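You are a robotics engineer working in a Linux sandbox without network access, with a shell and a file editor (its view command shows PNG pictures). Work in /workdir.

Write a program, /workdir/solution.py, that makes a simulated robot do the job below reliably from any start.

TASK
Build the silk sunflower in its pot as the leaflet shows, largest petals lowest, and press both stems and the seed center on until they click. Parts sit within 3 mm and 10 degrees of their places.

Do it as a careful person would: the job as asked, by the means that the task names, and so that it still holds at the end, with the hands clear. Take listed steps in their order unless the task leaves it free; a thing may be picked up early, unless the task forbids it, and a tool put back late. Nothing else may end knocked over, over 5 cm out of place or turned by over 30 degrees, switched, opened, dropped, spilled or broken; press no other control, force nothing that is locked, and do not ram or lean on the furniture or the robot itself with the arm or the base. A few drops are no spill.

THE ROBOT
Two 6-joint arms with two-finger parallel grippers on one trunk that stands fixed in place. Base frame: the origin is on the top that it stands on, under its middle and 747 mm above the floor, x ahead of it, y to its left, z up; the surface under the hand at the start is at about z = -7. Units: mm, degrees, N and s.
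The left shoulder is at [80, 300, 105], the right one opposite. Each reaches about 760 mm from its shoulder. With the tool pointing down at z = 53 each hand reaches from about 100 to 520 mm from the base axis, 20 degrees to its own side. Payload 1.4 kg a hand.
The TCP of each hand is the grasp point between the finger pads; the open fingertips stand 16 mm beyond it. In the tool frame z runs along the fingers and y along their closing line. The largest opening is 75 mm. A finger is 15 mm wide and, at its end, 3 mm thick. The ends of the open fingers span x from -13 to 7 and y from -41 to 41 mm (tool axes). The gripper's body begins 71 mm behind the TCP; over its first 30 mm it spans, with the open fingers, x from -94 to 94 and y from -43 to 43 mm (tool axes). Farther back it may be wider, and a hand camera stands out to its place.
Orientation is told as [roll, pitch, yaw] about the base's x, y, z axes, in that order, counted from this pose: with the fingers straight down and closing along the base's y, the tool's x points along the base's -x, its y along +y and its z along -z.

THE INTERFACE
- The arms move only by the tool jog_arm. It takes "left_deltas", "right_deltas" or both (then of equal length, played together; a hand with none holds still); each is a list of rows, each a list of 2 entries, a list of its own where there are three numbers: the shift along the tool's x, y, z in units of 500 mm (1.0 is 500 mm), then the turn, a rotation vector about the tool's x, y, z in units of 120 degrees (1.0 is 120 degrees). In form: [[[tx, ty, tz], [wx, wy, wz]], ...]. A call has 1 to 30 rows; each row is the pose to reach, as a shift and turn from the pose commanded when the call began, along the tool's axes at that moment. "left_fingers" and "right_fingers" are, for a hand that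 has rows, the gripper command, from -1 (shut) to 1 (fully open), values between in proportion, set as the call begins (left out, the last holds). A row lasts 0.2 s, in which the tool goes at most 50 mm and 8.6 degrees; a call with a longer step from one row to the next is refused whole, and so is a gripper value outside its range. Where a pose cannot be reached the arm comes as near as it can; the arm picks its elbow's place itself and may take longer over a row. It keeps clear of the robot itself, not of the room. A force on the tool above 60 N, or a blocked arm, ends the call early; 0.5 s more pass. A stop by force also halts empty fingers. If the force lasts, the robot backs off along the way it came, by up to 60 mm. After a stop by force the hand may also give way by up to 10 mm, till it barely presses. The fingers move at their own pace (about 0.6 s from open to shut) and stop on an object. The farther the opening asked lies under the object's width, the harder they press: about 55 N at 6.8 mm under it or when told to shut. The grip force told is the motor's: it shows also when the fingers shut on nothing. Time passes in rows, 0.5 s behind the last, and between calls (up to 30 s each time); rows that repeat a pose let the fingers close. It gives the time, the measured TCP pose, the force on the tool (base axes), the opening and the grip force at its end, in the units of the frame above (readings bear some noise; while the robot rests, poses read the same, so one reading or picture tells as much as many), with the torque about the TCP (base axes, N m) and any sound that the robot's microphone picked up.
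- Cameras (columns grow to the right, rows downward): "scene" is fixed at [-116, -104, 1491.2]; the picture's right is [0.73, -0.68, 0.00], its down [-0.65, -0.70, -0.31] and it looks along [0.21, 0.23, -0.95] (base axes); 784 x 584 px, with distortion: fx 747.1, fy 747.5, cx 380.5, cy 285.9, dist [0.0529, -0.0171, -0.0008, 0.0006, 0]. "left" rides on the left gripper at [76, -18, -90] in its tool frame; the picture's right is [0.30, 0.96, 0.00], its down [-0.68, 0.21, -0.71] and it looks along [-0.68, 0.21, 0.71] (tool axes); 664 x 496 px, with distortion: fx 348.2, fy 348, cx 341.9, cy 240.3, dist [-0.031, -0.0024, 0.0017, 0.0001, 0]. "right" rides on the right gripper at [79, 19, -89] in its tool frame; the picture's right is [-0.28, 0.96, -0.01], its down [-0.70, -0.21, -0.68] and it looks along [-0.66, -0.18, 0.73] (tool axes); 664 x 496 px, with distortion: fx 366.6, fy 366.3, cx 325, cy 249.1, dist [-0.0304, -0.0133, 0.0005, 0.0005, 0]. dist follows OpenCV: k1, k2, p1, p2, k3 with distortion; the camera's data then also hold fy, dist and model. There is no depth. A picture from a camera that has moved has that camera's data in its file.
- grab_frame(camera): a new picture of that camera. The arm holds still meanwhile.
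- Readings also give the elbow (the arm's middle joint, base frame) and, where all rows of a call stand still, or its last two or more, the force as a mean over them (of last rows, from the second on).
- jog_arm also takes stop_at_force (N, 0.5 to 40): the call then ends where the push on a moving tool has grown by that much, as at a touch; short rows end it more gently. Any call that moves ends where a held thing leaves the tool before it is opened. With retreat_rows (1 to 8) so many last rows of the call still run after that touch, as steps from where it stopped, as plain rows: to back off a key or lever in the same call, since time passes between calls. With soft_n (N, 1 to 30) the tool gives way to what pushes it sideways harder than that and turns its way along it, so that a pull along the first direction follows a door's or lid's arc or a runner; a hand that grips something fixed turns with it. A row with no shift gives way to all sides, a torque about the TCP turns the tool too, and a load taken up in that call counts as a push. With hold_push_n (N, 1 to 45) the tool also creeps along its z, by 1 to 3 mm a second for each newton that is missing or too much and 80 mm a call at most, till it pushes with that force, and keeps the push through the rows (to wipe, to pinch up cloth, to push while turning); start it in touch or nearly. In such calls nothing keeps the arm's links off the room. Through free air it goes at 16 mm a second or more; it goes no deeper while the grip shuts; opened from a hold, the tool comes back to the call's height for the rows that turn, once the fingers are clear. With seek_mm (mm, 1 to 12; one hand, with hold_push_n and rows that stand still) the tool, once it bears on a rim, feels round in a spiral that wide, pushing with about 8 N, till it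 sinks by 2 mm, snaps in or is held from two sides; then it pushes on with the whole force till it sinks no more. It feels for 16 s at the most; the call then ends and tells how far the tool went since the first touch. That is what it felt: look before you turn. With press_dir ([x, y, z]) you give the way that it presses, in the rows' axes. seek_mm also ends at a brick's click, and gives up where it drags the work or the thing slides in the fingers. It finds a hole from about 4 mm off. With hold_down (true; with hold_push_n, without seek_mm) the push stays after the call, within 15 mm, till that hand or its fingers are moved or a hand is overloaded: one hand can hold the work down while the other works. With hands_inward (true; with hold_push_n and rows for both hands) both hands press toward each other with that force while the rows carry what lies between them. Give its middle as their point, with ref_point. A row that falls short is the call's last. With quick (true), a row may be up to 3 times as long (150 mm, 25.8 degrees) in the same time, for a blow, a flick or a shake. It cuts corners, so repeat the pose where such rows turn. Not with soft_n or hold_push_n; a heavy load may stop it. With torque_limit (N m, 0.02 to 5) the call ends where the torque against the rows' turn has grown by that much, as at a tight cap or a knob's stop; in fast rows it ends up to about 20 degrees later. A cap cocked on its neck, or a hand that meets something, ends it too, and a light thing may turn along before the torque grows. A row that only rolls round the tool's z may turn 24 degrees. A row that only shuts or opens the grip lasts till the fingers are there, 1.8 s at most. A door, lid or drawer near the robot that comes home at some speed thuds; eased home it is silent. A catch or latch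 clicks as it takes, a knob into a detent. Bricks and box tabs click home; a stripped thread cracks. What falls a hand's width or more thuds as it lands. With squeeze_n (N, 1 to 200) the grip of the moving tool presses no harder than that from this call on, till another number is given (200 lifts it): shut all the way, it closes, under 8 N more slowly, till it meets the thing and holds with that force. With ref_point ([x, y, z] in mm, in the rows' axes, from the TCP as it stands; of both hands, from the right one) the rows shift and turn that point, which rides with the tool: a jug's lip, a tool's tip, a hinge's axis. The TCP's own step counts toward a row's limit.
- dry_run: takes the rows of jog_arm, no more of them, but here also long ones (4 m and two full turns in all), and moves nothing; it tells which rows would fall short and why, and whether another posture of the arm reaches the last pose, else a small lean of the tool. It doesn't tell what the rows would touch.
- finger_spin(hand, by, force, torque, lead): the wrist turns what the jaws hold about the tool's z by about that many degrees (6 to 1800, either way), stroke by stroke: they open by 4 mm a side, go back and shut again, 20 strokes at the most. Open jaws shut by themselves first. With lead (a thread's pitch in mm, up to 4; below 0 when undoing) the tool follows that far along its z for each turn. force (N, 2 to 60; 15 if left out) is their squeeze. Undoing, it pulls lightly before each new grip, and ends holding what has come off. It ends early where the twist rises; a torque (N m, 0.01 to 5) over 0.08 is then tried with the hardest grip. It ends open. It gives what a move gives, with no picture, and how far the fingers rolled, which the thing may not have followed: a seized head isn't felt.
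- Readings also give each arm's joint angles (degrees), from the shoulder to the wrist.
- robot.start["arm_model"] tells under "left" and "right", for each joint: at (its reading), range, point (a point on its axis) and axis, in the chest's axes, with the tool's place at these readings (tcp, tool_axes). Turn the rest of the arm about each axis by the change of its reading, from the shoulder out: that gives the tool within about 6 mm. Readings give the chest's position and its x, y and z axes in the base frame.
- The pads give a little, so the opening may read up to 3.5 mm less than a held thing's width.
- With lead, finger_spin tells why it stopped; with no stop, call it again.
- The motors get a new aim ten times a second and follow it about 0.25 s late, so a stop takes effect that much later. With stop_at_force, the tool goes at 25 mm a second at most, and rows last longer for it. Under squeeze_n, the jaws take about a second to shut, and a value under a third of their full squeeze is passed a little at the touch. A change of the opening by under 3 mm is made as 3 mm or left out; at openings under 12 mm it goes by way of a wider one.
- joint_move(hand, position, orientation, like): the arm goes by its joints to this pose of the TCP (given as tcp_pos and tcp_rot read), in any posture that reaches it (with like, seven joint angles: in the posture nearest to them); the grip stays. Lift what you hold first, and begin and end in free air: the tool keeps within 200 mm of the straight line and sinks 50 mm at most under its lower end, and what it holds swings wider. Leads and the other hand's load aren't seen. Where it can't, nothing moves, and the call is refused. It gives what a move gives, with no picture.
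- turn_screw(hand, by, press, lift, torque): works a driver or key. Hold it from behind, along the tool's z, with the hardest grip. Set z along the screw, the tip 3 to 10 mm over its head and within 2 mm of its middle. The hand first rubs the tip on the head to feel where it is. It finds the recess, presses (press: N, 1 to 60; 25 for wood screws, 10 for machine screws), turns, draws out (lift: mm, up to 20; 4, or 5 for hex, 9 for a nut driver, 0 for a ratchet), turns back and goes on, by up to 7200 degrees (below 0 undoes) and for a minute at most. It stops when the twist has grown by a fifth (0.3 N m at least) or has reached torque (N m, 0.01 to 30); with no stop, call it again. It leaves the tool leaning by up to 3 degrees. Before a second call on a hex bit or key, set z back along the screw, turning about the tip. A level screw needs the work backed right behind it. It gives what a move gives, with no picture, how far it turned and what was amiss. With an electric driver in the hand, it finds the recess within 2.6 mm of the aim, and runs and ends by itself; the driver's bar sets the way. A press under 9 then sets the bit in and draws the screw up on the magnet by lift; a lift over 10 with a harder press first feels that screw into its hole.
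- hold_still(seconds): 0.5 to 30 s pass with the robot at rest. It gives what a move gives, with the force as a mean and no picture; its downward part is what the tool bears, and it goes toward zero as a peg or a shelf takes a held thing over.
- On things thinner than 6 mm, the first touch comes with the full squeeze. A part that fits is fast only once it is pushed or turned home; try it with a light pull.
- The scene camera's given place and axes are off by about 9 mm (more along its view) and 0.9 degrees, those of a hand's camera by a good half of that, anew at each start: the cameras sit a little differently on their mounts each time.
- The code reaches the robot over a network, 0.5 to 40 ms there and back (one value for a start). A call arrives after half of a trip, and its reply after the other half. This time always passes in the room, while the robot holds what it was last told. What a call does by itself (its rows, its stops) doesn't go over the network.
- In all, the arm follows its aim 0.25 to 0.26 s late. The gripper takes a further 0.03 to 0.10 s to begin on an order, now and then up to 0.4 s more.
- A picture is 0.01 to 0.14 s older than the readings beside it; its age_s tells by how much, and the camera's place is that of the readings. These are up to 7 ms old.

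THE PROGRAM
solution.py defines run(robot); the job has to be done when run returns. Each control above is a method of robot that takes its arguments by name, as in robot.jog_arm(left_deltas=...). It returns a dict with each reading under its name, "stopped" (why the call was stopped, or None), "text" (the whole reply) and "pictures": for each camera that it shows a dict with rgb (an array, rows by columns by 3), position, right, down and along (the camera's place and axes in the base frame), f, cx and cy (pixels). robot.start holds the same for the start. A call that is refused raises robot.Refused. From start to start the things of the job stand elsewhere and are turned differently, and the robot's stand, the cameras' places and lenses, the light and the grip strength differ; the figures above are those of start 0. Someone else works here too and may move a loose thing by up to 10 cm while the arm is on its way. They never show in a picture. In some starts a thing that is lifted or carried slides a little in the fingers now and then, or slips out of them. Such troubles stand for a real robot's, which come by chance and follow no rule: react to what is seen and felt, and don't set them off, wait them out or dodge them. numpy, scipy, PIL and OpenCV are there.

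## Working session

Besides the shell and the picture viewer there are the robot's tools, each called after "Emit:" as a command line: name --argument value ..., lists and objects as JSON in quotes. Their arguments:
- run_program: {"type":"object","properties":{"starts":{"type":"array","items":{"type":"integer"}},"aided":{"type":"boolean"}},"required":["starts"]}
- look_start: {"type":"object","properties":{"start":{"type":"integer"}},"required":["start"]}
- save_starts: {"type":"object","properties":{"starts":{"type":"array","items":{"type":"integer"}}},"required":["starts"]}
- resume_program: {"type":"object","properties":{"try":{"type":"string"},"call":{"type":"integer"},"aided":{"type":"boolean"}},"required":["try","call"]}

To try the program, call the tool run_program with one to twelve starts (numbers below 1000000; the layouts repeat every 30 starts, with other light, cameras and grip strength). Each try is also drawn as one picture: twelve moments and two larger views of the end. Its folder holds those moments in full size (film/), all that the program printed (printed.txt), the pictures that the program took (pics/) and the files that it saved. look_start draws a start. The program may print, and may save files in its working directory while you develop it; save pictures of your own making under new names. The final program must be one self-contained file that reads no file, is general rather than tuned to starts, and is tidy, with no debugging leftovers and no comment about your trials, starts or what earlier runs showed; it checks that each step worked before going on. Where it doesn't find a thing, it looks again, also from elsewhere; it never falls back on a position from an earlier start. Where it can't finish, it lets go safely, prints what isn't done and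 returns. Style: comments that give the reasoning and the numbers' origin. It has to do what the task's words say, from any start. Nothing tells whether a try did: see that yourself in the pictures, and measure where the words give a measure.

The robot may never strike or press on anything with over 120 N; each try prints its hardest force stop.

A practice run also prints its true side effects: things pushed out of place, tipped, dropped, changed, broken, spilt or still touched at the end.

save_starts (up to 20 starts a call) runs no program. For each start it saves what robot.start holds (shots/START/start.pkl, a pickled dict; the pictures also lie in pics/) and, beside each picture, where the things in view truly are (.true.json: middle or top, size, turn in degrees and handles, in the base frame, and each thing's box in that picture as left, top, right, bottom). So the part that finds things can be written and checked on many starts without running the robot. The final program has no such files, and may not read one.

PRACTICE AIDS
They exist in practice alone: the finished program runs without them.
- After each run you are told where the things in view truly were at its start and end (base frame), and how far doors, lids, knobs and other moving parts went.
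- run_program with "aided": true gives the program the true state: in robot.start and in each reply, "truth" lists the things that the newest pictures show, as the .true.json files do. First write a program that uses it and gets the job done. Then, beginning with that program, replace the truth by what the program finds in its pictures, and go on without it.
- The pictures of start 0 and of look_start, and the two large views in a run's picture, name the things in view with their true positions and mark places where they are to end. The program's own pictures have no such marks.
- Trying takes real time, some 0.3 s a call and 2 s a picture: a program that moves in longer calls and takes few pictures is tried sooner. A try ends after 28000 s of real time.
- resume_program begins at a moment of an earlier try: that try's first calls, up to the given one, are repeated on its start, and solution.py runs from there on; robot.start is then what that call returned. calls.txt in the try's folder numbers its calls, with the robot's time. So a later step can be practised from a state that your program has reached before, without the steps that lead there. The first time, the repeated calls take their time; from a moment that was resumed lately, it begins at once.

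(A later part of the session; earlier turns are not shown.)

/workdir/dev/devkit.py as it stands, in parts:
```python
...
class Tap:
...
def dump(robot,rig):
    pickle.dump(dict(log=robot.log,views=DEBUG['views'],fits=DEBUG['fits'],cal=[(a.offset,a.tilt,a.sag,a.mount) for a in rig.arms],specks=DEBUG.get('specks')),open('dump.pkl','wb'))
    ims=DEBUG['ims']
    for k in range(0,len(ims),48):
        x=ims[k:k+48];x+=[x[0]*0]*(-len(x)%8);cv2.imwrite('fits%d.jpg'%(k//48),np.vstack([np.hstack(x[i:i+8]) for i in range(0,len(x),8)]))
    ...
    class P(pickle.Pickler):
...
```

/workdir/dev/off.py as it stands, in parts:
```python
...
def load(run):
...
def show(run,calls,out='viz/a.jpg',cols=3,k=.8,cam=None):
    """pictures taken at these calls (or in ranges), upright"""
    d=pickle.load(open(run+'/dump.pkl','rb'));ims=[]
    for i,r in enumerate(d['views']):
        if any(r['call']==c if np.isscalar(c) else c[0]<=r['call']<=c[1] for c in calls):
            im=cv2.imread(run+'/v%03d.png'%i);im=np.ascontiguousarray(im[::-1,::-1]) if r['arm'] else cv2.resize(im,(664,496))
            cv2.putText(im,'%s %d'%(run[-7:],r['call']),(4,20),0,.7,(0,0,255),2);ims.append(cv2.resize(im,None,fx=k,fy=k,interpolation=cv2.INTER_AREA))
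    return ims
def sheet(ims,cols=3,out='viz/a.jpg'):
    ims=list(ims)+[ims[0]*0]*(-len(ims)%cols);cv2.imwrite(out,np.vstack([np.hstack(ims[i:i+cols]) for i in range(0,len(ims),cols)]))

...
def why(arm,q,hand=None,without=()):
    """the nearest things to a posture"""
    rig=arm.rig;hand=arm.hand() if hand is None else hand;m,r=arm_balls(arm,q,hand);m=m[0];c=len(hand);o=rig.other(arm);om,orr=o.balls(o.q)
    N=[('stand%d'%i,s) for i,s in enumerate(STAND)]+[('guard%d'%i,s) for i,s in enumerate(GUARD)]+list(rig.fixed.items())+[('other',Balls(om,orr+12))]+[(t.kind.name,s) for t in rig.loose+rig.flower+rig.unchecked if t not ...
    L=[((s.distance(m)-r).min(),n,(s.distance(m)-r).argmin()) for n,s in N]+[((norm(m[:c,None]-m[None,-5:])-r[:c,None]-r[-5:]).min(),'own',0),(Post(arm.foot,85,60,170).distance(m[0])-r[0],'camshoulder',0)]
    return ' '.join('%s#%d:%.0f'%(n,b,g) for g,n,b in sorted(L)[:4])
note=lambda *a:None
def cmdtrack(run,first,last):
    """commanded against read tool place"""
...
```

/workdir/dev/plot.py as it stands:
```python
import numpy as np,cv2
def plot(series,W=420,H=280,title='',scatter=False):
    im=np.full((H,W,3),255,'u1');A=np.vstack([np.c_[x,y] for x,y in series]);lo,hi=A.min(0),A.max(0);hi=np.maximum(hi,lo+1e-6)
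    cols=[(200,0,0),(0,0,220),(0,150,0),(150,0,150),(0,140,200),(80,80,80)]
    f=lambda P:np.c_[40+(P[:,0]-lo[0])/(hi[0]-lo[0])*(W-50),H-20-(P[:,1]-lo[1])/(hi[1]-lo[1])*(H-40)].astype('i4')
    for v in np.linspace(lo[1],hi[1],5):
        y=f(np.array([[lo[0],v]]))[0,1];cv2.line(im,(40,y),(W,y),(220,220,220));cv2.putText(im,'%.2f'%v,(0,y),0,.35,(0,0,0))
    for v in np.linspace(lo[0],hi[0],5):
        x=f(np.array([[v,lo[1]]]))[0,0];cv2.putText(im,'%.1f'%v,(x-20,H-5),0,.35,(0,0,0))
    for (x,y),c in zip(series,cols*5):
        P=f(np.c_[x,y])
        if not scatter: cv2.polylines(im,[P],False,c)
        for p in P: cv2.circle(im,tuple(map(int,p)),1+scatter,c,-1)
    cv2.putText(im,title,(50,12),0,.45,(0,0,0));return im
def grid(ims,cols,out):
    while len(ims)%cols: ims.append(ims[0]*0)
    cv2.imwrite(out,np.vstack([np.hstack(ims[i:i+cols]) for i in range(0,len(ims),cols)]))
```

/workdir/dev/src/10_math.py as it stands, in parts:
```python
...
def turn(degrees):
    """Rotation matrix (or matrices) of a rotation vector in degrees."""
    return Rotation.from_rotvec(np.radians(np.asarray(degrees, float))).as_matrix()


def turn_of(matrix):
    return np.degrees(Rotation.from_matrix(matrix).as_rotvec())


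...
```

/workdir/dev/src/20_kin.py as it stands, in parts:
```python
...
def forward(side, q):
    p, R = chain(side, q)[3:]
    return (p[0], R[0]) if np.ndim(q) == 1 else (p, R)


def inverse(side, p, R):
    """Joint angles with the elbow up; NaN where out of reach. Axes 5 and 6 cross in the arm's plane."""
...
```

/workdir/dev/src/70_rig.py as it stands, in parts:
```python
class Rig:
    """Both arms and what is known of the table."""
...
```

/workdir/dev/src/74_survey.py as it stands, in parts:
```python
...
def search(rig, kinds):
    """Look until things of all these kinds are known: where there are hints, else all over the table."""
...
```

```bash
cd /workdir && grep -v "fit#" runs/029_start5/notes.txt | grep -v "^@\|press" | cut -c1-100 | tail -42; grep -v "fit#" runs/029_start3/notes.txt | sed -n '/^Setting the small/,$p' | grep -v "^@\|press" | cut -c1-120
```

```text
   down [ 0.5 -0.4  0.3] [3.  0.2 3.1] clicks 0 344
leaf: 1.3 mm high, 0 degrees askew, leans 6 354
The leaf is on.
leaf left score 6.5 lean 15 yaw 70
   entered (0, 0) [-0.5 -0.1 -5.4] 392
   entered (0, 0) [-0.3  0.2 -4.8] 401
   down [0.2 0.8 0.3] [2.  1.2 9.7] clicks 0 418
leaf: 2.3 mm high, 1 degrees askew, leans 6 428
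The leaf is on.
upper stem left score 6.9 lean 30 yaw 330
   entered (0, 0) [ 0.4 -0.3 -4.8] 487
   down [ 0.8 -0.2  0.2] [ 1.4 -0.2  3.2] clicks 0 498
   [502] ['heard: snap']
upper stem: 0.0 mm high, 0 degrees askew, leans 0 509
The upper stem is on.
calyx left score 6.9 lean 30 yaw 70
   entered (0, 0) [-0.1 -0.  -4.4] 547
   down [-0.2  0.5 -0.2] [1.8 0.7 2.4] clicks 0 563
calyx: -1.1 mm high, 0 degrees askew, leans 1 571
The calyx is on.
large petal ring left score 6.6 lean 35 yaw 30
   entered (0, 0) [-0.1 -0.3 -4.5] 619
   down [1.8 0.1 1.4] [ 1.  -0.7  5.7] clicks 0 645
large petal ring: 1.0 mm high, 0 degrees askew, leans 1 653
The large petal ring is on.
middle petal ring left score 6.1 lean 35 yaw 60
   entered (0, 0) [ 0.2  0.2 -4.5] 696
   down [3.7 0.2 3.1] [0.7 0.6 5.8] clicks 0 712
middle petal ring: 3.2 mm high, 0 degrees askew, leans 3 720
The middle petal ring is on.
small petal ring left score 4.0 lean 45 yaw 30
   entered (0, 0) [-0.3 -0.2 -6.3] 761
   down [3.3 0.2 4.9] [ 0.4 -0.6  6.9] clicks 0 776
small petal ring: 4.8 mm high, 0 degrees askew, leans 1 784
The small petal ring is on.
seed center left score 5.7 lean 30 yaw 300
   entered (0, 0) [-0.7 -0.6 -4.5] 831
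   down [1.7 0.3 0.4] [0.1 0.3 9.3] clicks 0 862
   [866] ['heard: snap']
seed center: 0.0 mm high, 0 degrees askew, leans 0 873
The seed center is on.
The sunflower is built; all three clicks were heard.
Setting the small petal ring down elsewhere, for a better grip.
small petal ring left score 5.3 lean -12 yaw 0
small petal ring right score 6.1 lean 40 yaw 71
Trouble: the small petal ring is not where it was 896
   spot v154 l small(299,104)0.99/1.0 seed (191,-1)0.98/1.0
small petal ring right score 6.1 lean 40 yaw 70
   blocked (0, 0) [1.6 0.9 1.6] 953
   blocked (1.5, 0) [3.  1.8 2.6] 987
   blocked (-1.5, 0) [-0.2 -0.3  2.8] 1016
   blocked (0, 1.5) [0.4 2.5 3.8] 1044
   blocked (0, -1.5) [ 1.8 -1.   3.6] 1064
   blocked (3, 0) [3.1 2.7 5.3] 1079
   [1095] ["right hand out of reach, approached as far as the arm can: row 1 (row 1: the arm would meet the robot's body
Trouble: the right arm fell short (out of reach) 1095
   blocked (0, 0) [1.5 0.7 0.4] 1121
   blocked (1.5, 0) [2.1 1.2 0.8] 1150
   entered (-1.5, 0) [-1.2 -0.7 -6. ] 1175
   down [2.6 1.9 3.4] [0.1 0.1 8.3] clicks 0 1192
small petal ring: 4.5 mm high, 0 degrees askew, leans 4 1200
The small petal ring is on.
seed center left score 5.9 lean 45 yaw 296
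   entered (0, 0) [-0.5  0.7 -5.6] 1236
   down [ 0.1 -1.2  0.2] [ 1.  -3.3  5.2] clicks 0 1259
   [1261] ['heard: snap']
seed center: 0.0 mm high, 0 degrees askew, leans 0 1268
The seed center is on.
The sunflower is built; all three clicks were heard.
```

```bash
cd /workdir && cat > /tmp/a.py <<'E'
exec(open('dev/off.py').read())
sheet(show('runs/029_start20',[(419,425),(463,467)],k=.7)[:5]+show('runs/029_start3',[(915,960)],k=.7)[:4])
cmdtrack('029_start3',930,962)
E
python3 /tmp/a.py
```

```text
930 1 dcmd [ 0.3  0.4 -3.9] cz 219.8 [ 204.2 -216.8  220.1] q [-39.1 110.9  74. ] lag [-0.4  0.5 -0.9] F [1.2 0.  1.1]
931 1 dcmd [ 0.1  0.4 -3.9] cz 216.0 [ 203.6 -216.7  216.1] q [-39.7 112.1  73.3] lag [-0.2  0.4 -1. ] F [ 0.9 -1.3  1.4]
932 1 dcmd [ 0.5  0.3 -3.9] cz 212.1 [ 204.2 -216.5  212.4] q [-39.9 113.1  72.6] lag [-0.4  0.6 -1.1] F [ 0.3 -0.9  1.8]
933 1 dcmd [ 0.1  0.  -1.7] cz 210.3 [ 205.  -216.3  210.7] q [-40.  113.6  72.2] lag [-0.5  0.6 -1. ] F [1.2 0.3 1.9]
934 1 dcmd [-0.4 -0.3 -0.7] cz 209.6 [ 204.5 -216.7  210.3] q [-40.2 113.8  72.2] lag [-0.5  0.7 -1.1] F [1.2 0.2 2.3]
935 1 dcmd [ 0.  -0.  -0.7] cz 208.9 [ 203.7 -216.9  209. ] q [-40.5 114.2  72. ] lag [-0.3  0.5 -1.1] F [0.4 1.1 1.8]
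936 1 dcmd [ 0.5  0.2 -0.2] cz 208.8 [ 205.4 -215.8  209.1] q [-40.5 114.4  71.4] lag [-0.2  0.4 -0.6] F [1.1 0.  2.4]
937 1 dcmd [-0.7 -0.6 -0.3] cz 208.5 [ 204.9 -216.   209.1] q [-40.7 114.4  71.5] lag [-0.4  0.5 -0.6] F [-0.2 -0.2  1.8]
938 1 dcmd [-0.4 -0.4 -0.3] cz 208.2 [ 203.9 -216.4  208. ] q [-41.  114.7  71.5] lag [-0.3  0.3 -0.6] F [1.4 0.6 1.4]
939 1 dcmd [ 0.2  0.  -1.4] cz 206.8 [ 203.5 -216.6  206.7] q [-41.1 115.1  71.4] lag [-0.3  0.4 -0.8] F [ 1.  -0.5  1.4]
940 1 dcmd [ 0.5  0.2 -1.4] cz 205.4 [ 204.  -216.3  206.6] q [-41.1 115.1  71.2] lag [-0.4  0.7 -1. ] F [ 0.3 -1.3  2.2]
941 1 dcmd [ 0.1 -0.  -1.4] cz 204.0 [ 205.2 -215.8  206.3] q [-41.4 115.5  70.6] lag [-0.3  0.7 -0.7] F [ 1.6 -0.5  2.9]
942 1 dcmd [-0.7 -0.5 -1.4] cz 202.6 [ 205.2 -215.8  205.7] q [-41.7 115.9  70.3] lag [-0.3  0.9 -0.5] F [0.7 0.2 3.2]
943 1 dcmd [-0.8 -0.5 -1.4] cz 201.2 [ 205.2 -215.9  205.2] q [-42.  116.2  70. ] lag [-0.3  1.  -0.4] F [1.1 1.5 2.4]
944 1 dcmd [-0.8 -0.5 -1.4] cz 199.8 [ 205.  -215.6  204.9] q [-42.3 116.5  69.7] lag [-0.4  1.1 -0.2] F [ 1.4 -0.5  3.3]
945 1 dcmd [-0.7 -0.6 -1.4] cz 198.4 [ 205.5 -215.5  204.2] q [-43.  117.1  69.1] lag [-0.1  0.9  0.4] F [0.4 1.2 4.4]
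946 1 dcmd [-0.9 -1.  -1.4] cz 197.1 [ 205.1 -216.7  204.1] q [-43.7 117.6  68.8] lag [0.2 0.9 0.6] F [0.2 2.6 3.7]
947 1 dcmd [-0.6 -0.2 -1.4] cz 195.7 [ 205.5 -216.5  204. ] q [-44.  117.8  68.4] lag [0.1 1.1 0.8] F [-1.3  0.9  4. ]
948 1 dcmd [-0.9 -0.4 -1.4] cz 194.3 [ 205.1 -216.3  203.9] q [-44.5 118.2  68.1] lag [0.2 1.2 1. ] F [-0.6 -0.7  5.2]
949 1 dcmd [-0.8 -0.3 -1.4] cz 192.9 [ 204.8 -216.2  203.9] q [-44.8 118.4  67.9] lag [0.3 1.4 1.1] F [ 0.4 -0.9  6.3]
950 1 dcmd [-0.7 -0.2 -1.4] cz 191.5 [ 204.7 -216.2  203.8] q [-45.2 118.7  67.7] lag [0.3 1.6 1.2] F [ 0.6 -1.2  5.4]
951 1 dcmd [-0.6 -0.2 -1.4] cz 190.2 [ 205.  -216.   203.5] q [-45.7 119.1  67.2] lag [0.4 1.6 1.5] F [-0.1 -1.1  7.4]
952 1 dcmd [-0.8 -0.4 -1.4] cz 188.8 [ 205.  -216.   203.4] q [-46.  119.3  66.9] lag [0.4 1.8 1.6] F [-0.7 -0.8  6.7]
953 1 dcmd [-0.9 -0.4 -1.4] cz 187.4 [ 205.4 -215.9  203.2] q [-46.3 119.6  66.6] lag [0.3 1.9 1.9] F [ 0.4 -0.8  6.5]
954 5 dcmd [ 8.7  5.1 15.8] cz 203.2 [ 204.2 -214.8  203.4] q [-46.7 119.8  66.5] lag [ 0.4 -0.1  0. ] F [-0.7  1.   0.3]
955 1 dcmd [-0.2 -1.1  1.4] cz 204.6 [ 204.2 -215.   203.4] q [-46.7 119.8  66.5] lag [ 0.4 -0.5  0.3] F [-1.4  1.7 -0.6]
956 1 dcmd [-0.1 -1.1  1.3] cz 205.9 [ 204.9 -216.5  203.3] q [-46.5 119.7  66.6] lag [ 0.2 -0.7  0.5] F [-0.8  0.8 -2.8]
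957 1 dcmd [-0.6 -0.3  1.4] cz 207.3 [ 203.8 -217.6  204.3] q [-46.6 119.4  67.1] lag [ 0.3 -0.8  0.3] F [-1.1  1.  -2.6]
958 1 dcmd [0.3 0.3 0.9] cz 208.2 [ 204.2 -217.   205.8] q [-46.5 119.1  67.1] lag [ 0.3 -0.7  0.4] F [-1.1  0.5 -2.7]
960 1 dcmd [ 0.9  0.4 -0. ] cz 208.2 [ 204.6 -216.8  205.7] q [-46.4 119.   67.1] lag [ 0.3 -0.6  0.2] F [-0.1 -0.1 -2.4]
961 1 dcmd [0.6 0.2 0. ] cz 208.2 [ 205.6 -217.5  205.3] q [-46.2 119.1  67. ] lag [ 0.2 -0.7  0.1] F [-1.   0.7 -2.2]
962 1 dcmd [0.  0.5 0.2] cz 208.4 [ 205.9 -217.4  206.1] q [-46.1 118.9  67. ] lag [ 0.2 -0.5  0.1] F [-0.6  0.8 -0.6]
```

View /workdir/viz/a.jpg

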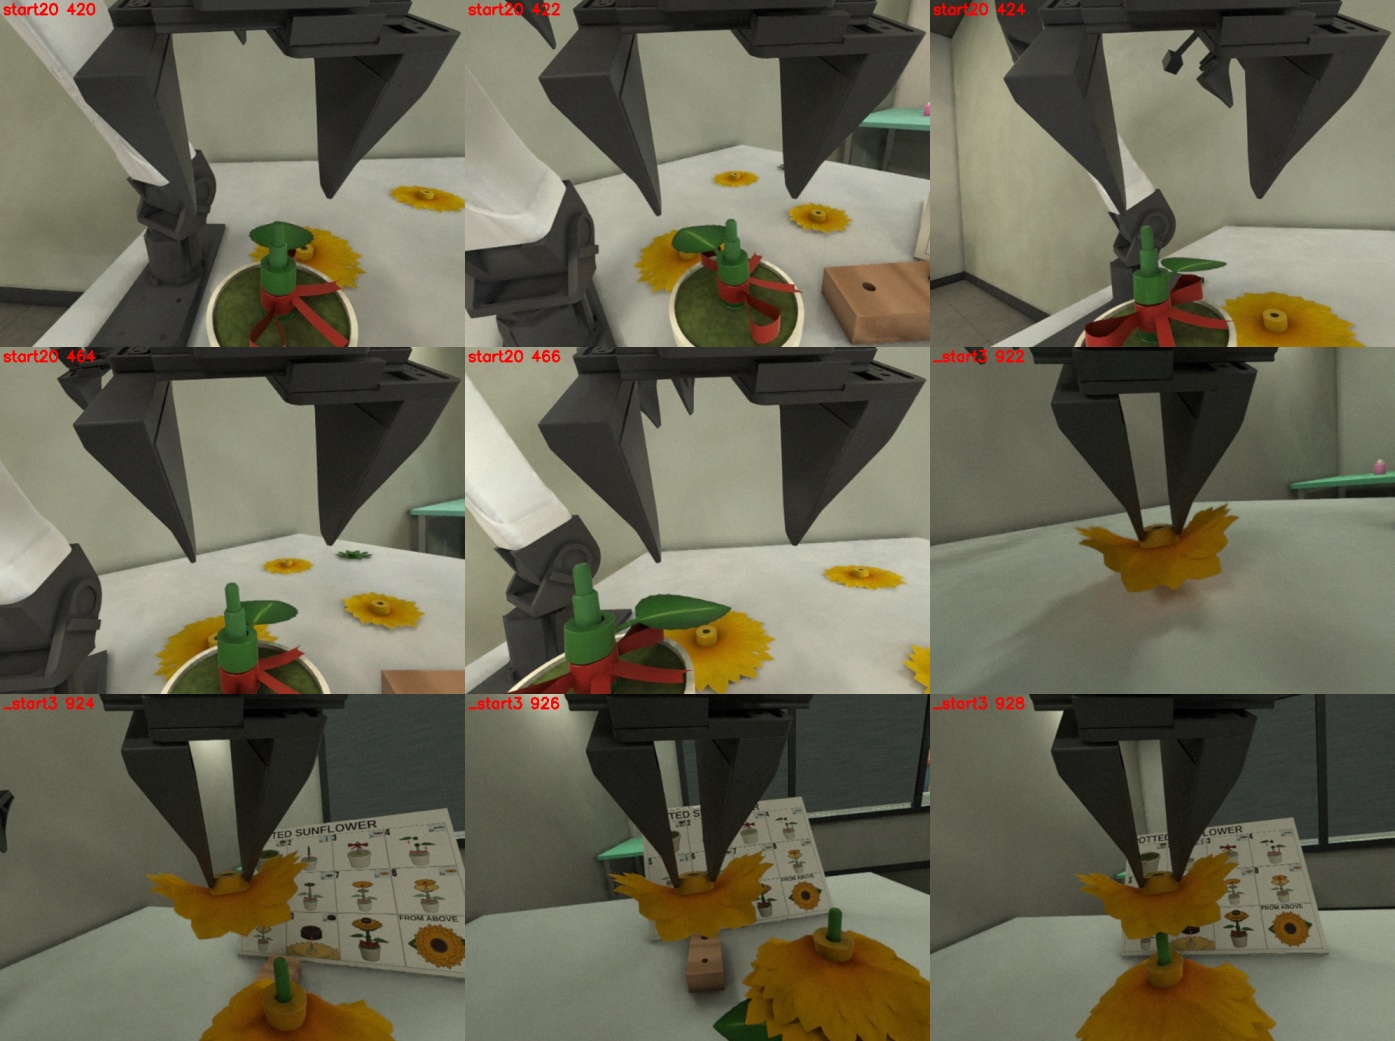

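```bash
cd /workdir && sed -n '22,200p' dev/devkit.py | cut -c1-260; cat > /tmp/a.py <<'E'
exec(open('dev/off.py').read())
import re
for run in sorted(glob.glob('runs/029_*')):
    name=run[5:]
    d=pickle.load(open(run+'/dump.pkl','rb'))
    ks=[k for k,(n,kw,rep,tag) in enumerate(d['log']) if 'would meet' in rep.get('text','')]
    if not ks: continue
    rig=Rig(types.SimpleNamespace(start=d['log'][0][2]));rig.wall=900
    for k,(n,kw,rep,tag) in enumerate(d['log']):
        if 'left_tcp_pos' not in rep or k==0: continue
        rig.note(rep)
        for a in rig.arms:
            if a.name+'_deltas' in kw:
                p0,R0=a.command;rows=kw[a.name+'_deltas'];P=[a.command]+[(p0+R0@np.array(t)*500,R0@turn(np.array(w)*120)) for t,w in rows];a.command=P[-1]
                if k in ks:
                    r=int(re.search(r'row (\d+)',rep['text']).group(1))
                    print(name,k,a.name,re.search(r'meet (.*?)\)',rep['text']).group(1))
                    for lab,q in (('row',inverse(a.side,*P[r])),('read',a.reading)): print('   ',lab,q.round(0),forward(a.side,q)[0].round(0),why(a,q))
                if 'out of reach' in rep['text'] or rep['stopped']: a.command=forward(a.side,a.reading)
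                elif len(rows)>8:
                    (p,R),(p1,R1)=a.command,forward(a.side,a.reading);a.command=p+.1*(p1-p),turn(.1*turn_of(R1@R.T))@R
E
python3 /tmp/a.py
```

```text
def truth_refind(rig,th,shift):
    for a in rig.arms: rig.use(a)
    T=rig.robot.grab_frame(camera='scene')['truth'];k=th.kind;s=rig.scale;c=[]
    for t in T:
        if any(n in t['name'] and globals()[v] is k for n,v in KK.items()):
            R=turn([0,0,t['yaw']]);c.append((at_height(t['centre'],th.p[2])-(40*s*R[:,0] if k is LEAF else -15.5*s*R[:,1] if k is BOW else 0)+shift*[1,1,0],R))
    th.p,th.R=min(c,key=lambda x:norm(x[0]-th.p))
def truth_things(rig):
    T=rig.robot.start['truth']; pot=[t for t in T if 'planter' in t['name']][0];rig.table=pot['foot_top_z'][0]+2;s=pot['size'][0]/100
    K={'planter':POT,'lower':LOWER,'upper':UPPER,'bow':BOW,'silk leaf':LEAF,'calyx':CALYX,'large':LARGE,'middle':MIDDLE,'small':SMALL,'seed':SEED}
    for t in T:
        c=np.array(t['centre']);sz=np.array(t['size']);R=turn([0,0,t['yaw']])
        if t['name']=='leaflet':
            rig.fixed['leaflet']=Box(c-R[:,1]*32,R@turn([-27,0,0]),[sz[0]/2+15,20,sz[2]*.57]);rig.fixed['back']=Box(c+R[:,1]*32,R@turn([27,0,0]),[sz[0]/2+15,20,sz[2]*.57])
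        elif t['name']=='stem block': rig.loose.append(Thing(BLOCK,at_height(c,rig.table+34*s),R,s))
        for n,k in K.items():
            if n in t['name']:
                p=at_height(c,rig.table+k.tall*s)-(40*s*R[:,0] if k is LEAF else -15.5*s*R[:,1] if k is BOW else 0)
                (rig.flower if k is POT else rig.loose).append(Thing(k,p,R,s))
def overlay(v,model,f,half=None,k=3,size=240,centre=None):
    R=f.R*f.scale;c=v.pixels(f.p if centre is None else centre);half=half or size/k/2;k=size/half/2
    M=np.array([[-k,0,size/2+k*c[0]],[0,-k,size/2+k*c[1]]]) if v.arm else np.array([[k,0,size/2-k*c[0]],[0,k,size/2-k*c[1]]])
    im=cv2.warpAffine(np.ascontiguousarray(v.rgb[...,::-1]),M,(size,size),flags=cv2.INTER_CUBIC);im=(255*(im/255.)**.8).astype('u1')
    for e in model.edges(np.linalg.solve(R,v.place-f.p)):
        if not len(e.points): continue
        e=e.keep(v.shows(f.p+e.points@R.T))
        if not len(e.points): continue
        px,n=e.drawn(v,f.p,R);w,s=nearest_edges(v,px,n,e.tint,2.)
        for a,g in zip(px,s):
            a=M@np.r_[a,1];cv2.circle(im,(int(a[0]*16),int(a[1]*16)),10,(255,255,255) if g>.25 else (255,0,255),-1,shift=4)
    cv2.putText(im,' '.join('%.2f'%s for s in f.shares),(2,12),0,.4,(0,0,255))
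    return im
def hook(robot):
    """log fits and views"""
    G=globals();G['print']=lambda *a:(str(a[0]).endswith(' is on.') or str(a[0]).startswith('   blocked') or say(*a),note(*a));fm=G['fit_model'];DEBUG.update(ims=[],views=[],fits=[])
    def fit(model,views,p,R,scale,spread,*a,**k):
        f=fm(model,views,p,R,scale,spread,*a,**k);v=views[-1];low=max(model.lowest,model.profile[-1,1]);big=max(model.profile[:,0].max()*1.5,-low*.65,20)
        im=overlay(v,model,f,half=big*v.zoom(f.p),centre=f.p+f.R[:,2]*low/2,size=200);cv2.putText(im,'%d:%d'%(len(DEBUG['ims']),robot.n),(2,196),0,.4,(0,0,255));DEBUG['ims'].append(im)
        DEBUG['fits'].append((robot.n,[x.index for x in views],p,R,scale,spread,a,k,model.profile,model.lowest))
        note('      fit#%d [%d]'%(len(DEBUG['ims'])-1,robot.n),'shares',np.round(f.shares,2),'moved',(f.p-p).round(2),'turn',turn_of(R.T@f.R).round(1),'scale %.3f'%f.scale);return f
    G['fit_model']=fit;init=View.__init__
    def vinit(s,picture,arm=None):
        init(s,picture,arm);s.index=len(DEBUG['views']);cv2.imwrite('v%03d.png'%s.index,s.rgb[...,::-1]);DEBUG['views'].append(dict(picture={k:v for k,v in picture.items() if k!='rgb'},arm=arm and arm.name,play=arm and s.play,width=arm and s.width,call=robot.n
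    View.__init__=vinit;sp=G['spot']
    def spot2(view,*a):
        L=sp(view,*a)
        note('   spot v%d %s'%(view.index,view.arm.name[0] if view.arm else 'S'),' '.join('%s(%.0f,%.0f)%.2f/%.1f'%(t.thing.kind.name[:5],*t.thing.p[:2],t.score,t.whole) for t in L));return L
    G['spot']=spot2
def dump(robot,rig):
    pickle.dump(dict(log=robot.log,views=DEBUG['views'],fits=DEBUG['fits'],cal=[(a.offset,a.tilt,a.sag,a.mount) for a in rig.arms],specks=DEBUG.get('specks')),open('dump.pkl','wb'))
    ims=DEBUG['ims']
    for k in range(0,len(ims),48):
        x=ims[k:k+48];x+=[x[0]*0]*(-len(x)%8);cv2.imwrite('fits%d.jpg'%(k//48),np.vstack([np.hstack(x[i:i+8]) for i in range(0,len(x),8)]))
import io
def _named():
    return {n:v for n,v in globals().items() if isinstance(v,(Kind,type)) or callable(v) and getattr(v,'__globals__',None) is globals()}
def freeze(rig):
    ids={id(v):n for n,v in _named().items() if n not in('Rig','_Rig')};ids[id(rig.robot)]='@robot';ids[id(rig)]='@rig';f=io.BytesIO()
    class P(pickle.Pickler):
        def persistent_id(s,o): return ids.get(id(o))
    P(f).dump(rig.__dict__);return f.getvalue()
def thaw(data,robot):
    C=globals().get('_Rig',Rig);rig=C.__new__(C);N=dict(_named(),**{'@robot':robot,'@rig':rig})
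    class U(pickle.Unpickler):
        def persistent_load(s,n): return N[n]
    rig.__dict__=U(io.BytesIO(data)).load();return rig
def verdict(robot):
    """compact summary of the true end state (aided only)"""
    if 'truth' not in robot.start: return
    T=robot.grab_frame(camera='scene')['truth'];pot=[t for t in T if 'planter' in t['name']][0];s=pot['size'][0]/100;c=np.array(pot['centre']);bow=[t['yaw'] for t in T if 'bow' in t['name']]+[0]
    builtins.print('TRUE',' '.join('%s %.0f/%.0f/%s%s'%([v for n,v in KK.items() if n in t['name']][0][:3],(t['centre'][2]-c[2])/s,norm((t['centre']-c)[:2]),t['tilt'],'/%.0f'%wrap(t['yaw']-bow[0]) if 'silk' in t['name'] else '') for t in T if any(n in t['name'
029_start20 1175 left the robot's body; short by 4.0 mm and 0.0 degrees
    row [ 21. -77. 137.  54.  72. -12.] [178. 209. 206.] camshoulder#0:-20 guard1#0:-2 stand2#0:15 guard3#43:71
    read [ 20. -76. 135.  54.  72. -11.] [178. 209. 219.] camshoulder#0:-11 guard1#0:7 stand2#0:24 guard3#43:72
029_start24 932 right the robot's body; short by 4.0 mm and 1.0 degrees
    row [ 14. -32. 130.  82.  78. -18.] [ 140. -259.  115.] own#0:2 guard2#5:15 camshoulder#0:33 stand3#5:40
    read [ 14. -37. 121.  54.  74. -18.] [ 271. -214.  198.] guard2#43:25 camshoulder#0:30 stand3#43:44 own#0:102
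029_start27 192 left the robot's body; short by 8.0 mm and 4.0 degrees
    row [ 78.  39.  65.  70.  53. -81.] [  88. -158.   73.] guard2#9:10 guard0#40:16 other#10:21 guard4#1:26
    read [ 78.  40.  64.  73.  50. -85.] [  79. -157.   78.] guard2#9:11 guard0#40:16 other#10:17 guard4#1:32
029_start27 197 right the robot's body; short by 6.0 mm and 1.0 degrees
    row [ 63. -32. 144.  60.  67. -70.] [ 103. -155.   51.] guard4#1:4 guard2#7:12 camshoulder#0:27 stand5#1:28
    read [ 63. -33. 143.  61.  67. -69.] [ 102. -153.   59.] guard4#1:11 guard2#7:13 camshoulder#0:24 stand3#7:33
029_start3 333 left the other arm; short by 23.0 mm and 2.0 degrees
    row [ 80.  12.  73.  28.  83. -22.] [ 146. -211.  310.] guard0#42:5 other#19:5 stand1#42:27 guard1#43:50
    read [ 77.  13.  73.  31.  81. -24.] [ 169. -205.  298.] other#20:19 guard0#42:19 stand1#42:41 guard1#43:50
029_start3 573 left the other arm; short by 19.0 mm and 2.0 degrees
    row [ 81.  28.  57.  60.  77. -20.] [ 111. -184.  206.] other#20:-19 guard0#41:-1 stand1#41:21 guard1#43:39
    read [ 81.  22.  64.  57.  79. -19.] [ 120. -168.  215.] other#20:-8 guard0#41:3 stand1#41:25 guard1#43:44
029_start3 575 left the other arm; short by 7.0 mm and 0.0 degrees
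    row [ 81.  23.  62.  57.  78. -19.] [ 119. -175.  212.] other#20:-9 guard0#41:2 stand1#41:24 guard1#43:43
    read [ 81.  22.  64.  57.  79. -20.] [ 120. -168.  215.] other#20:-8 guard0#41:3 stand1#41:25 guard1#43:44
029_start3 577 left the other arm; short by 7.0 mm and 2.0 degrees
    row [ 81.  21.  63.  56.  79. -18.] [ 120. -170.  220.] other#20:-11 guard0#41:3 stand1#41:25 guard1#43:44
    read [ 81.  22.  64.  57.  79. -20.] [ 120. -168.  215.] other#20:-8 guard0#41:3 stand1#41:25 guard1#43:44
029_start3 765 left the other arm; short by 5.0 mm and 1.0 degrees
    row [ 79.  20.  53.  69.  72. -27.] [ 113. -139.  270.] guard0#42:10 other#20:14 stand1#42:32 guard1#43:45
    read [ 80.  20.  53.  71.  71. -28.] [ 105. -135.  270.] guard0#42:6 other#20:15 stand1#42:28 guard1#43:45
029_start3 767 left the other arm; short by 6.0 mm and 1.0 degrees
    row [ 80.  19.  54.  68.  71. -27.] [ 104. -140.  268.] guard0#42:5 other#20:11 stand1#42:27 guard1#43:46
    read [ 80.  20.  53.  71.  71. -28.] [ 105. -135.  270.] guard0#42:6 other#20:15 stand1#42:28 guard1#43:45
029_start3 769 left the other arm; short by 6.0 mm and 1.0 degrees
    row [ 79.  19.  53.  70.  71. -27.] [ 109. -136.  275.] guard0#42:8 other#20:18 stand1#42:30 guard1#43:46
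    read [ 80.  20.  53.  70.  71. -28.] [ 106. -137.  271.] guard0#42:6 other#20:15 stand1#42:28 guard1#43:45
029_start3 771 left the other arm; short by 7.0 mm and 2.0 degrees
    row [ 79.  19.  53.  70.  71. -28.] [ 110. -138.  277.] guard0#42:9 other#20:19 stand1#42:31 guard1#43:46
    read [ 80.  20.  53.  70.  71. -28.] [ 106. -137.  271.] guard0#42:6 other#20:14 stand1#42:28 guard1#43:45
029_start3 773 left the other arm; short by 8.0 mm and 1.0 degrees
    row [ 79.  20.  53.  68.  70. -28.] [ 107. -144.  269.] guard0#42:9 other#20:11 stand1#42:31 guard1#43:45
    read [ 80.  20.  53.  70.  71. -28.] [ 106. -137.  271.] guard0#42:6 other#20:14 stand1#42:28 guard1#43:45
029_start3 775 left the other arm; short by 6.0 mm and 1.0 degrees
    row [ 80.  20.  54.  68.  71. -27.] [ 106. -144.  269.] guard0#42:7 other#20:10 stand1#42:29 guard1#43:45
    read [ 80.  20.  53.  70.  71. -28.] [ 106. -137.  271.] guard0#42:6 other#20:15 stand1#42:28 guard1#43:45
029_start3 1095 right the robot's body; short by 4.0 mm and 0.0 degrees
    row [ 27. -72. 139.  51.  89.   3.] [ 203. -221.  185.] camshoulder#0:-29 guard2#0:-11 stand3#0:6 guard4#43:79
    read [ 31. -71. 138.  49.  93.   5.] [ 207. -216.  196.] camshoulder#0:-24 guard2#0:-6 stand3#0:11 guard4#43:79
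```

```bash
cd /workdir && for s in 27 12; do grep -v "fit#\|spot v\|press\|entered\|down \[" runs/029_start$s/notes.txt | sed -n '/lower stem is on/,/bow is on/p' | cut -c1-110 | tr '\n' '|'; echo; echo; done; grep -v "fit#\|spot v\|press\|entered\|down \[\|^@" runs/029_start3/notes.txt | head -60 | cut -c1-70| tr '\n' '|'; echo; grep -B8 -A3 "no clear way" runs/029_start26/notes.txt | cut -c1-120; grep -B8 -A3 "lower stem is not" runs/029_start24/notes.txt | cut -c1-120
```

```text
The lower stem is on.|@180|Setting the seed center down elsewhere, for a better grip.|Trouble: the left arm has no grip on the seed center 187|@187|Trouble: no way to take the seed center 187|@187|Setting the seed center down elsewhere, for a better grip.|seed center left score 4.5 lean 30 yaw 210|   [192] ["left hand out of reach, approached as far as the arm can: row 2 (row 2: the arm would meet the robo|Trouble: the left arm fell short (out of reach) 192|@192|Trouble: no way to take the seed center 192|@192|Setting the seed center down elsewhere, for a better grip.|   [197] ["right hand out of reach, approached as far as the arm can: row 27 (row 27: the arm would meet the r|Trouble: the right arm fell short (out of reach) 197|@197|Setting the seed center down elsewhere, for a better grip.|Trouble: the left arm has no grip on the seed center 204|@204|Trouble: no way to take the seed center 204|@204|Setting the seed center down elsewhere, for a better grip.|seed center left score 5.9 lean 30 yaw 210|bow right score 7.0 lean 20 yaw -42|@261|@325|bow: -0.1 mm high, 1 degrees askew, leans 1 329|The bow is on.|

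The lower stem is on.|@213|Setting the bow down elsewhere, for a better grip.|Trouble: the right arm has no grip on the bow 226|@226|Setting the bow down elsewhere, for a better grip.|Trouble: the right arm has no grip on the bow 239|@239|Setting the bow down elsewhere, for a better grip.|Trouble: the right arm has no grip on the bow 251|@251|Setting the bow down elsewhere, for a better grip.|Trouble: the right arm has no grip on the bow 265|@265|Trouble: no way to take the bow 271|@271|Setting the bow down elsewhere, for a better grip.|bow right score 5.9 lean 30 yaw 423|@318|bow left score 6.1 lean 30 yaw 11|@338|@395|bow: 0.2 mm high, 5 degrees askew, leans 1 399|The bow is on.|

lower stem right score 7.3 lean 20 yaw 30|   [174] ['heard: snap']|lower stem: 0.0 mm high, 0 degrees askew, leans 1 181|The lower stem is on.|Setting the seed center down elsewhere, for a better grip.|Trouble: the seed center is not where it was 183|Setting the seed center down elsewhere, for a better grip.|seed center right score 8.0 lean 15 yaw 10|bow right score 4.7 lean 35 yaw 298|bow: 0.7 mm high, 1 degrees askew, leans 3 312|The bow is on.|leaf left score 5.9 lean 30 yaw -115|   [333] ['left hand out of reach, approached as far as the arm can: r|Trouble: the left arm fell short (out of reach) 333|leaf: 1.1 mm high, 1 degrees askew, leans 4 399|The leaf is on.|leaf right score 4.2 lean 30 yaw 33|leaf: 0.6 mm high, 1 degrees askew, leans 2 475|The leaf is on.|upper stem left score 6.2 lean 40 yaw 320|   [546] ['heard: snap']|upper stem: 0.0 mm high, 0 degrees askew, leans 1 553|The upper stem is on.|calyx left score 5.9 lean 45 yaw 300|   [573] ['left hand out of reach, approached as far as the arm can: r|Trouble: the left arm fell short (out of reach) 573|   [575] ['left hand out of reach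, approached as far as the arm can: r|Trouble: the left arm fell short (out of reach) 575|   [577] ['left hand out of reach, approached as far as the arm can: r|Trouble: the left arm fell short (out of reach) 577|calyx left score 5.9 lean 45 yaw 300|calyx: 0.0 mm high, 0 degrees askew, leans 2 654|The calyx is on.|large petal ring left score 5.9 lean 45 yaw 330|large petal ring: 0.7 mm high, 0 degrees askew, leans 2 735|The large petal ring is on.|middle petal ring left score 5.9 lean 45 yaw 20|   [765] ['left hand out of reach, approached as far as the arm can: r|Trouble: the left arm fell short (out of reach) 765|   [767] ['left hand out of reach, approached as far as the arm can: r|Trouble: the left arm fell short (out of reach) 767|   [769] ['left hand out of reach, approached as far as the arm can: r|Trouble: the left arm fell short (out of reach) 769|   [771] ['left hand out of reach, approached as far as the arm can: r|Trouble: the left arm fell short (out of reach) 771|   [773] ['left hand out of reach, approached as far as the arm can: r|Trouble: the left arm fell short (out of reach) 773|   [775] ['left hand out of reach, approached as far as the arm can: r|Trouble: the left arm fell short (out of reach) 775|middle petal ring: 3.3 mm high, 0 degrees askew, leans 2 829|The middle petal ring is on.|Setting the small petal ring down elsewhere, for a better grip.|small petal ring left score 5.3 lean -12 yaw 0|small petal ring right score 6.1 lean 40 yaw 71|Trouble: the small petal ring is not where it was 896|small petal ring right score 6.1 lean 40 yaw 70|   blocked (0, 0) [1.6 0.9 1.6] 953|   blocked (1.5, 0) [3.  1.8 2.6] 987|   blocked (-1.5, 0) [-0.2 -0.3  2.8] 1016|   blocked (0, 1.5) [0.4 2.5 3.8] 1044|
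      fit#130 [566] shares [0.99] moved [-0.3  -0.33  0.66] turn [ 0.2  0.2 -0. ] scale 0.999
      fit#131 [568] shares [0.99 0.85] moved [ 0.03 -0.06  0.23] turn [-0.3  0.   0. ] scale 0.999
large petal ring right score 6.2 lean 40 yaw 60
      fit#132 [570] shares [0.99] moved [-0.09  0.27  0.08] turn [ 0. -0. -0.] scale 0.999
      fit#133 [583] shares [0.95] moved [-0.21  0.21  0.31] turn [ 0.2 -0.1  0. ] scale 1.001
      fit#134 [583] shares [0.95] moved [-0.27  0.16  0.33] turn [ 1.1 -0.9 -0. ] scale 0.999
@583
      fit#135 [585] shares [0.98] moved [-0.37 -0.27 -0.18] turn [ 0.  0. -0.] scale 0.999
Trouble: no clear way for the right arm 585
@586
      fit#136 [588] shares [0.98] moved [-0.34 -0.12  0.29] turn [0.3 0.  0. ] scale 0.999
      fit#137 [590] shares [0.97 0.85] moved [-0.33  1.7   0.06] turn [ 0.3  0.  -0. ] scale 0.999
      fit#95 [407] shares [0.91] moved [ 0.   -0.06  0.02] turn [-0.6 -0.2  0. ] scale 1.041
   entered (0, 0) [ 0.7  0.5 -5.2] 421
   entered (0, 0) [-0.3 -0.2 -4.6] 429
   down [1.8 0.7 0.8] [1.2 1.6 9.3] clicks 0 447
      fit#96 [448] shares [1.] moved [ 0.37 -0.2  -0.14] turn [ 0.2 -0.1  0. ] scale 1.036
@451
      fit#97 [453] shares [0.6] moved [-1.08  1.62  2.18] turn [ 0.6 -1.5  0. ] scale 1.036
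      fit#98 [453] shares [0.24] moved [-0.11 -4.02  2.15] turn [ 0.1 -0.1  0. ] scale 1.036
Trouble: the lower stem is not where it was 453
@453
      fit#99 [455] shares [0.11] moved [10.77  7.12  0.21] turn [-0. -0. -0.] scale 1.047
      fit#100 [455] shares [0.09] moved [ 15.98 -13.94   0.15] turn [-0. -0. -0.] scale 1.036
```

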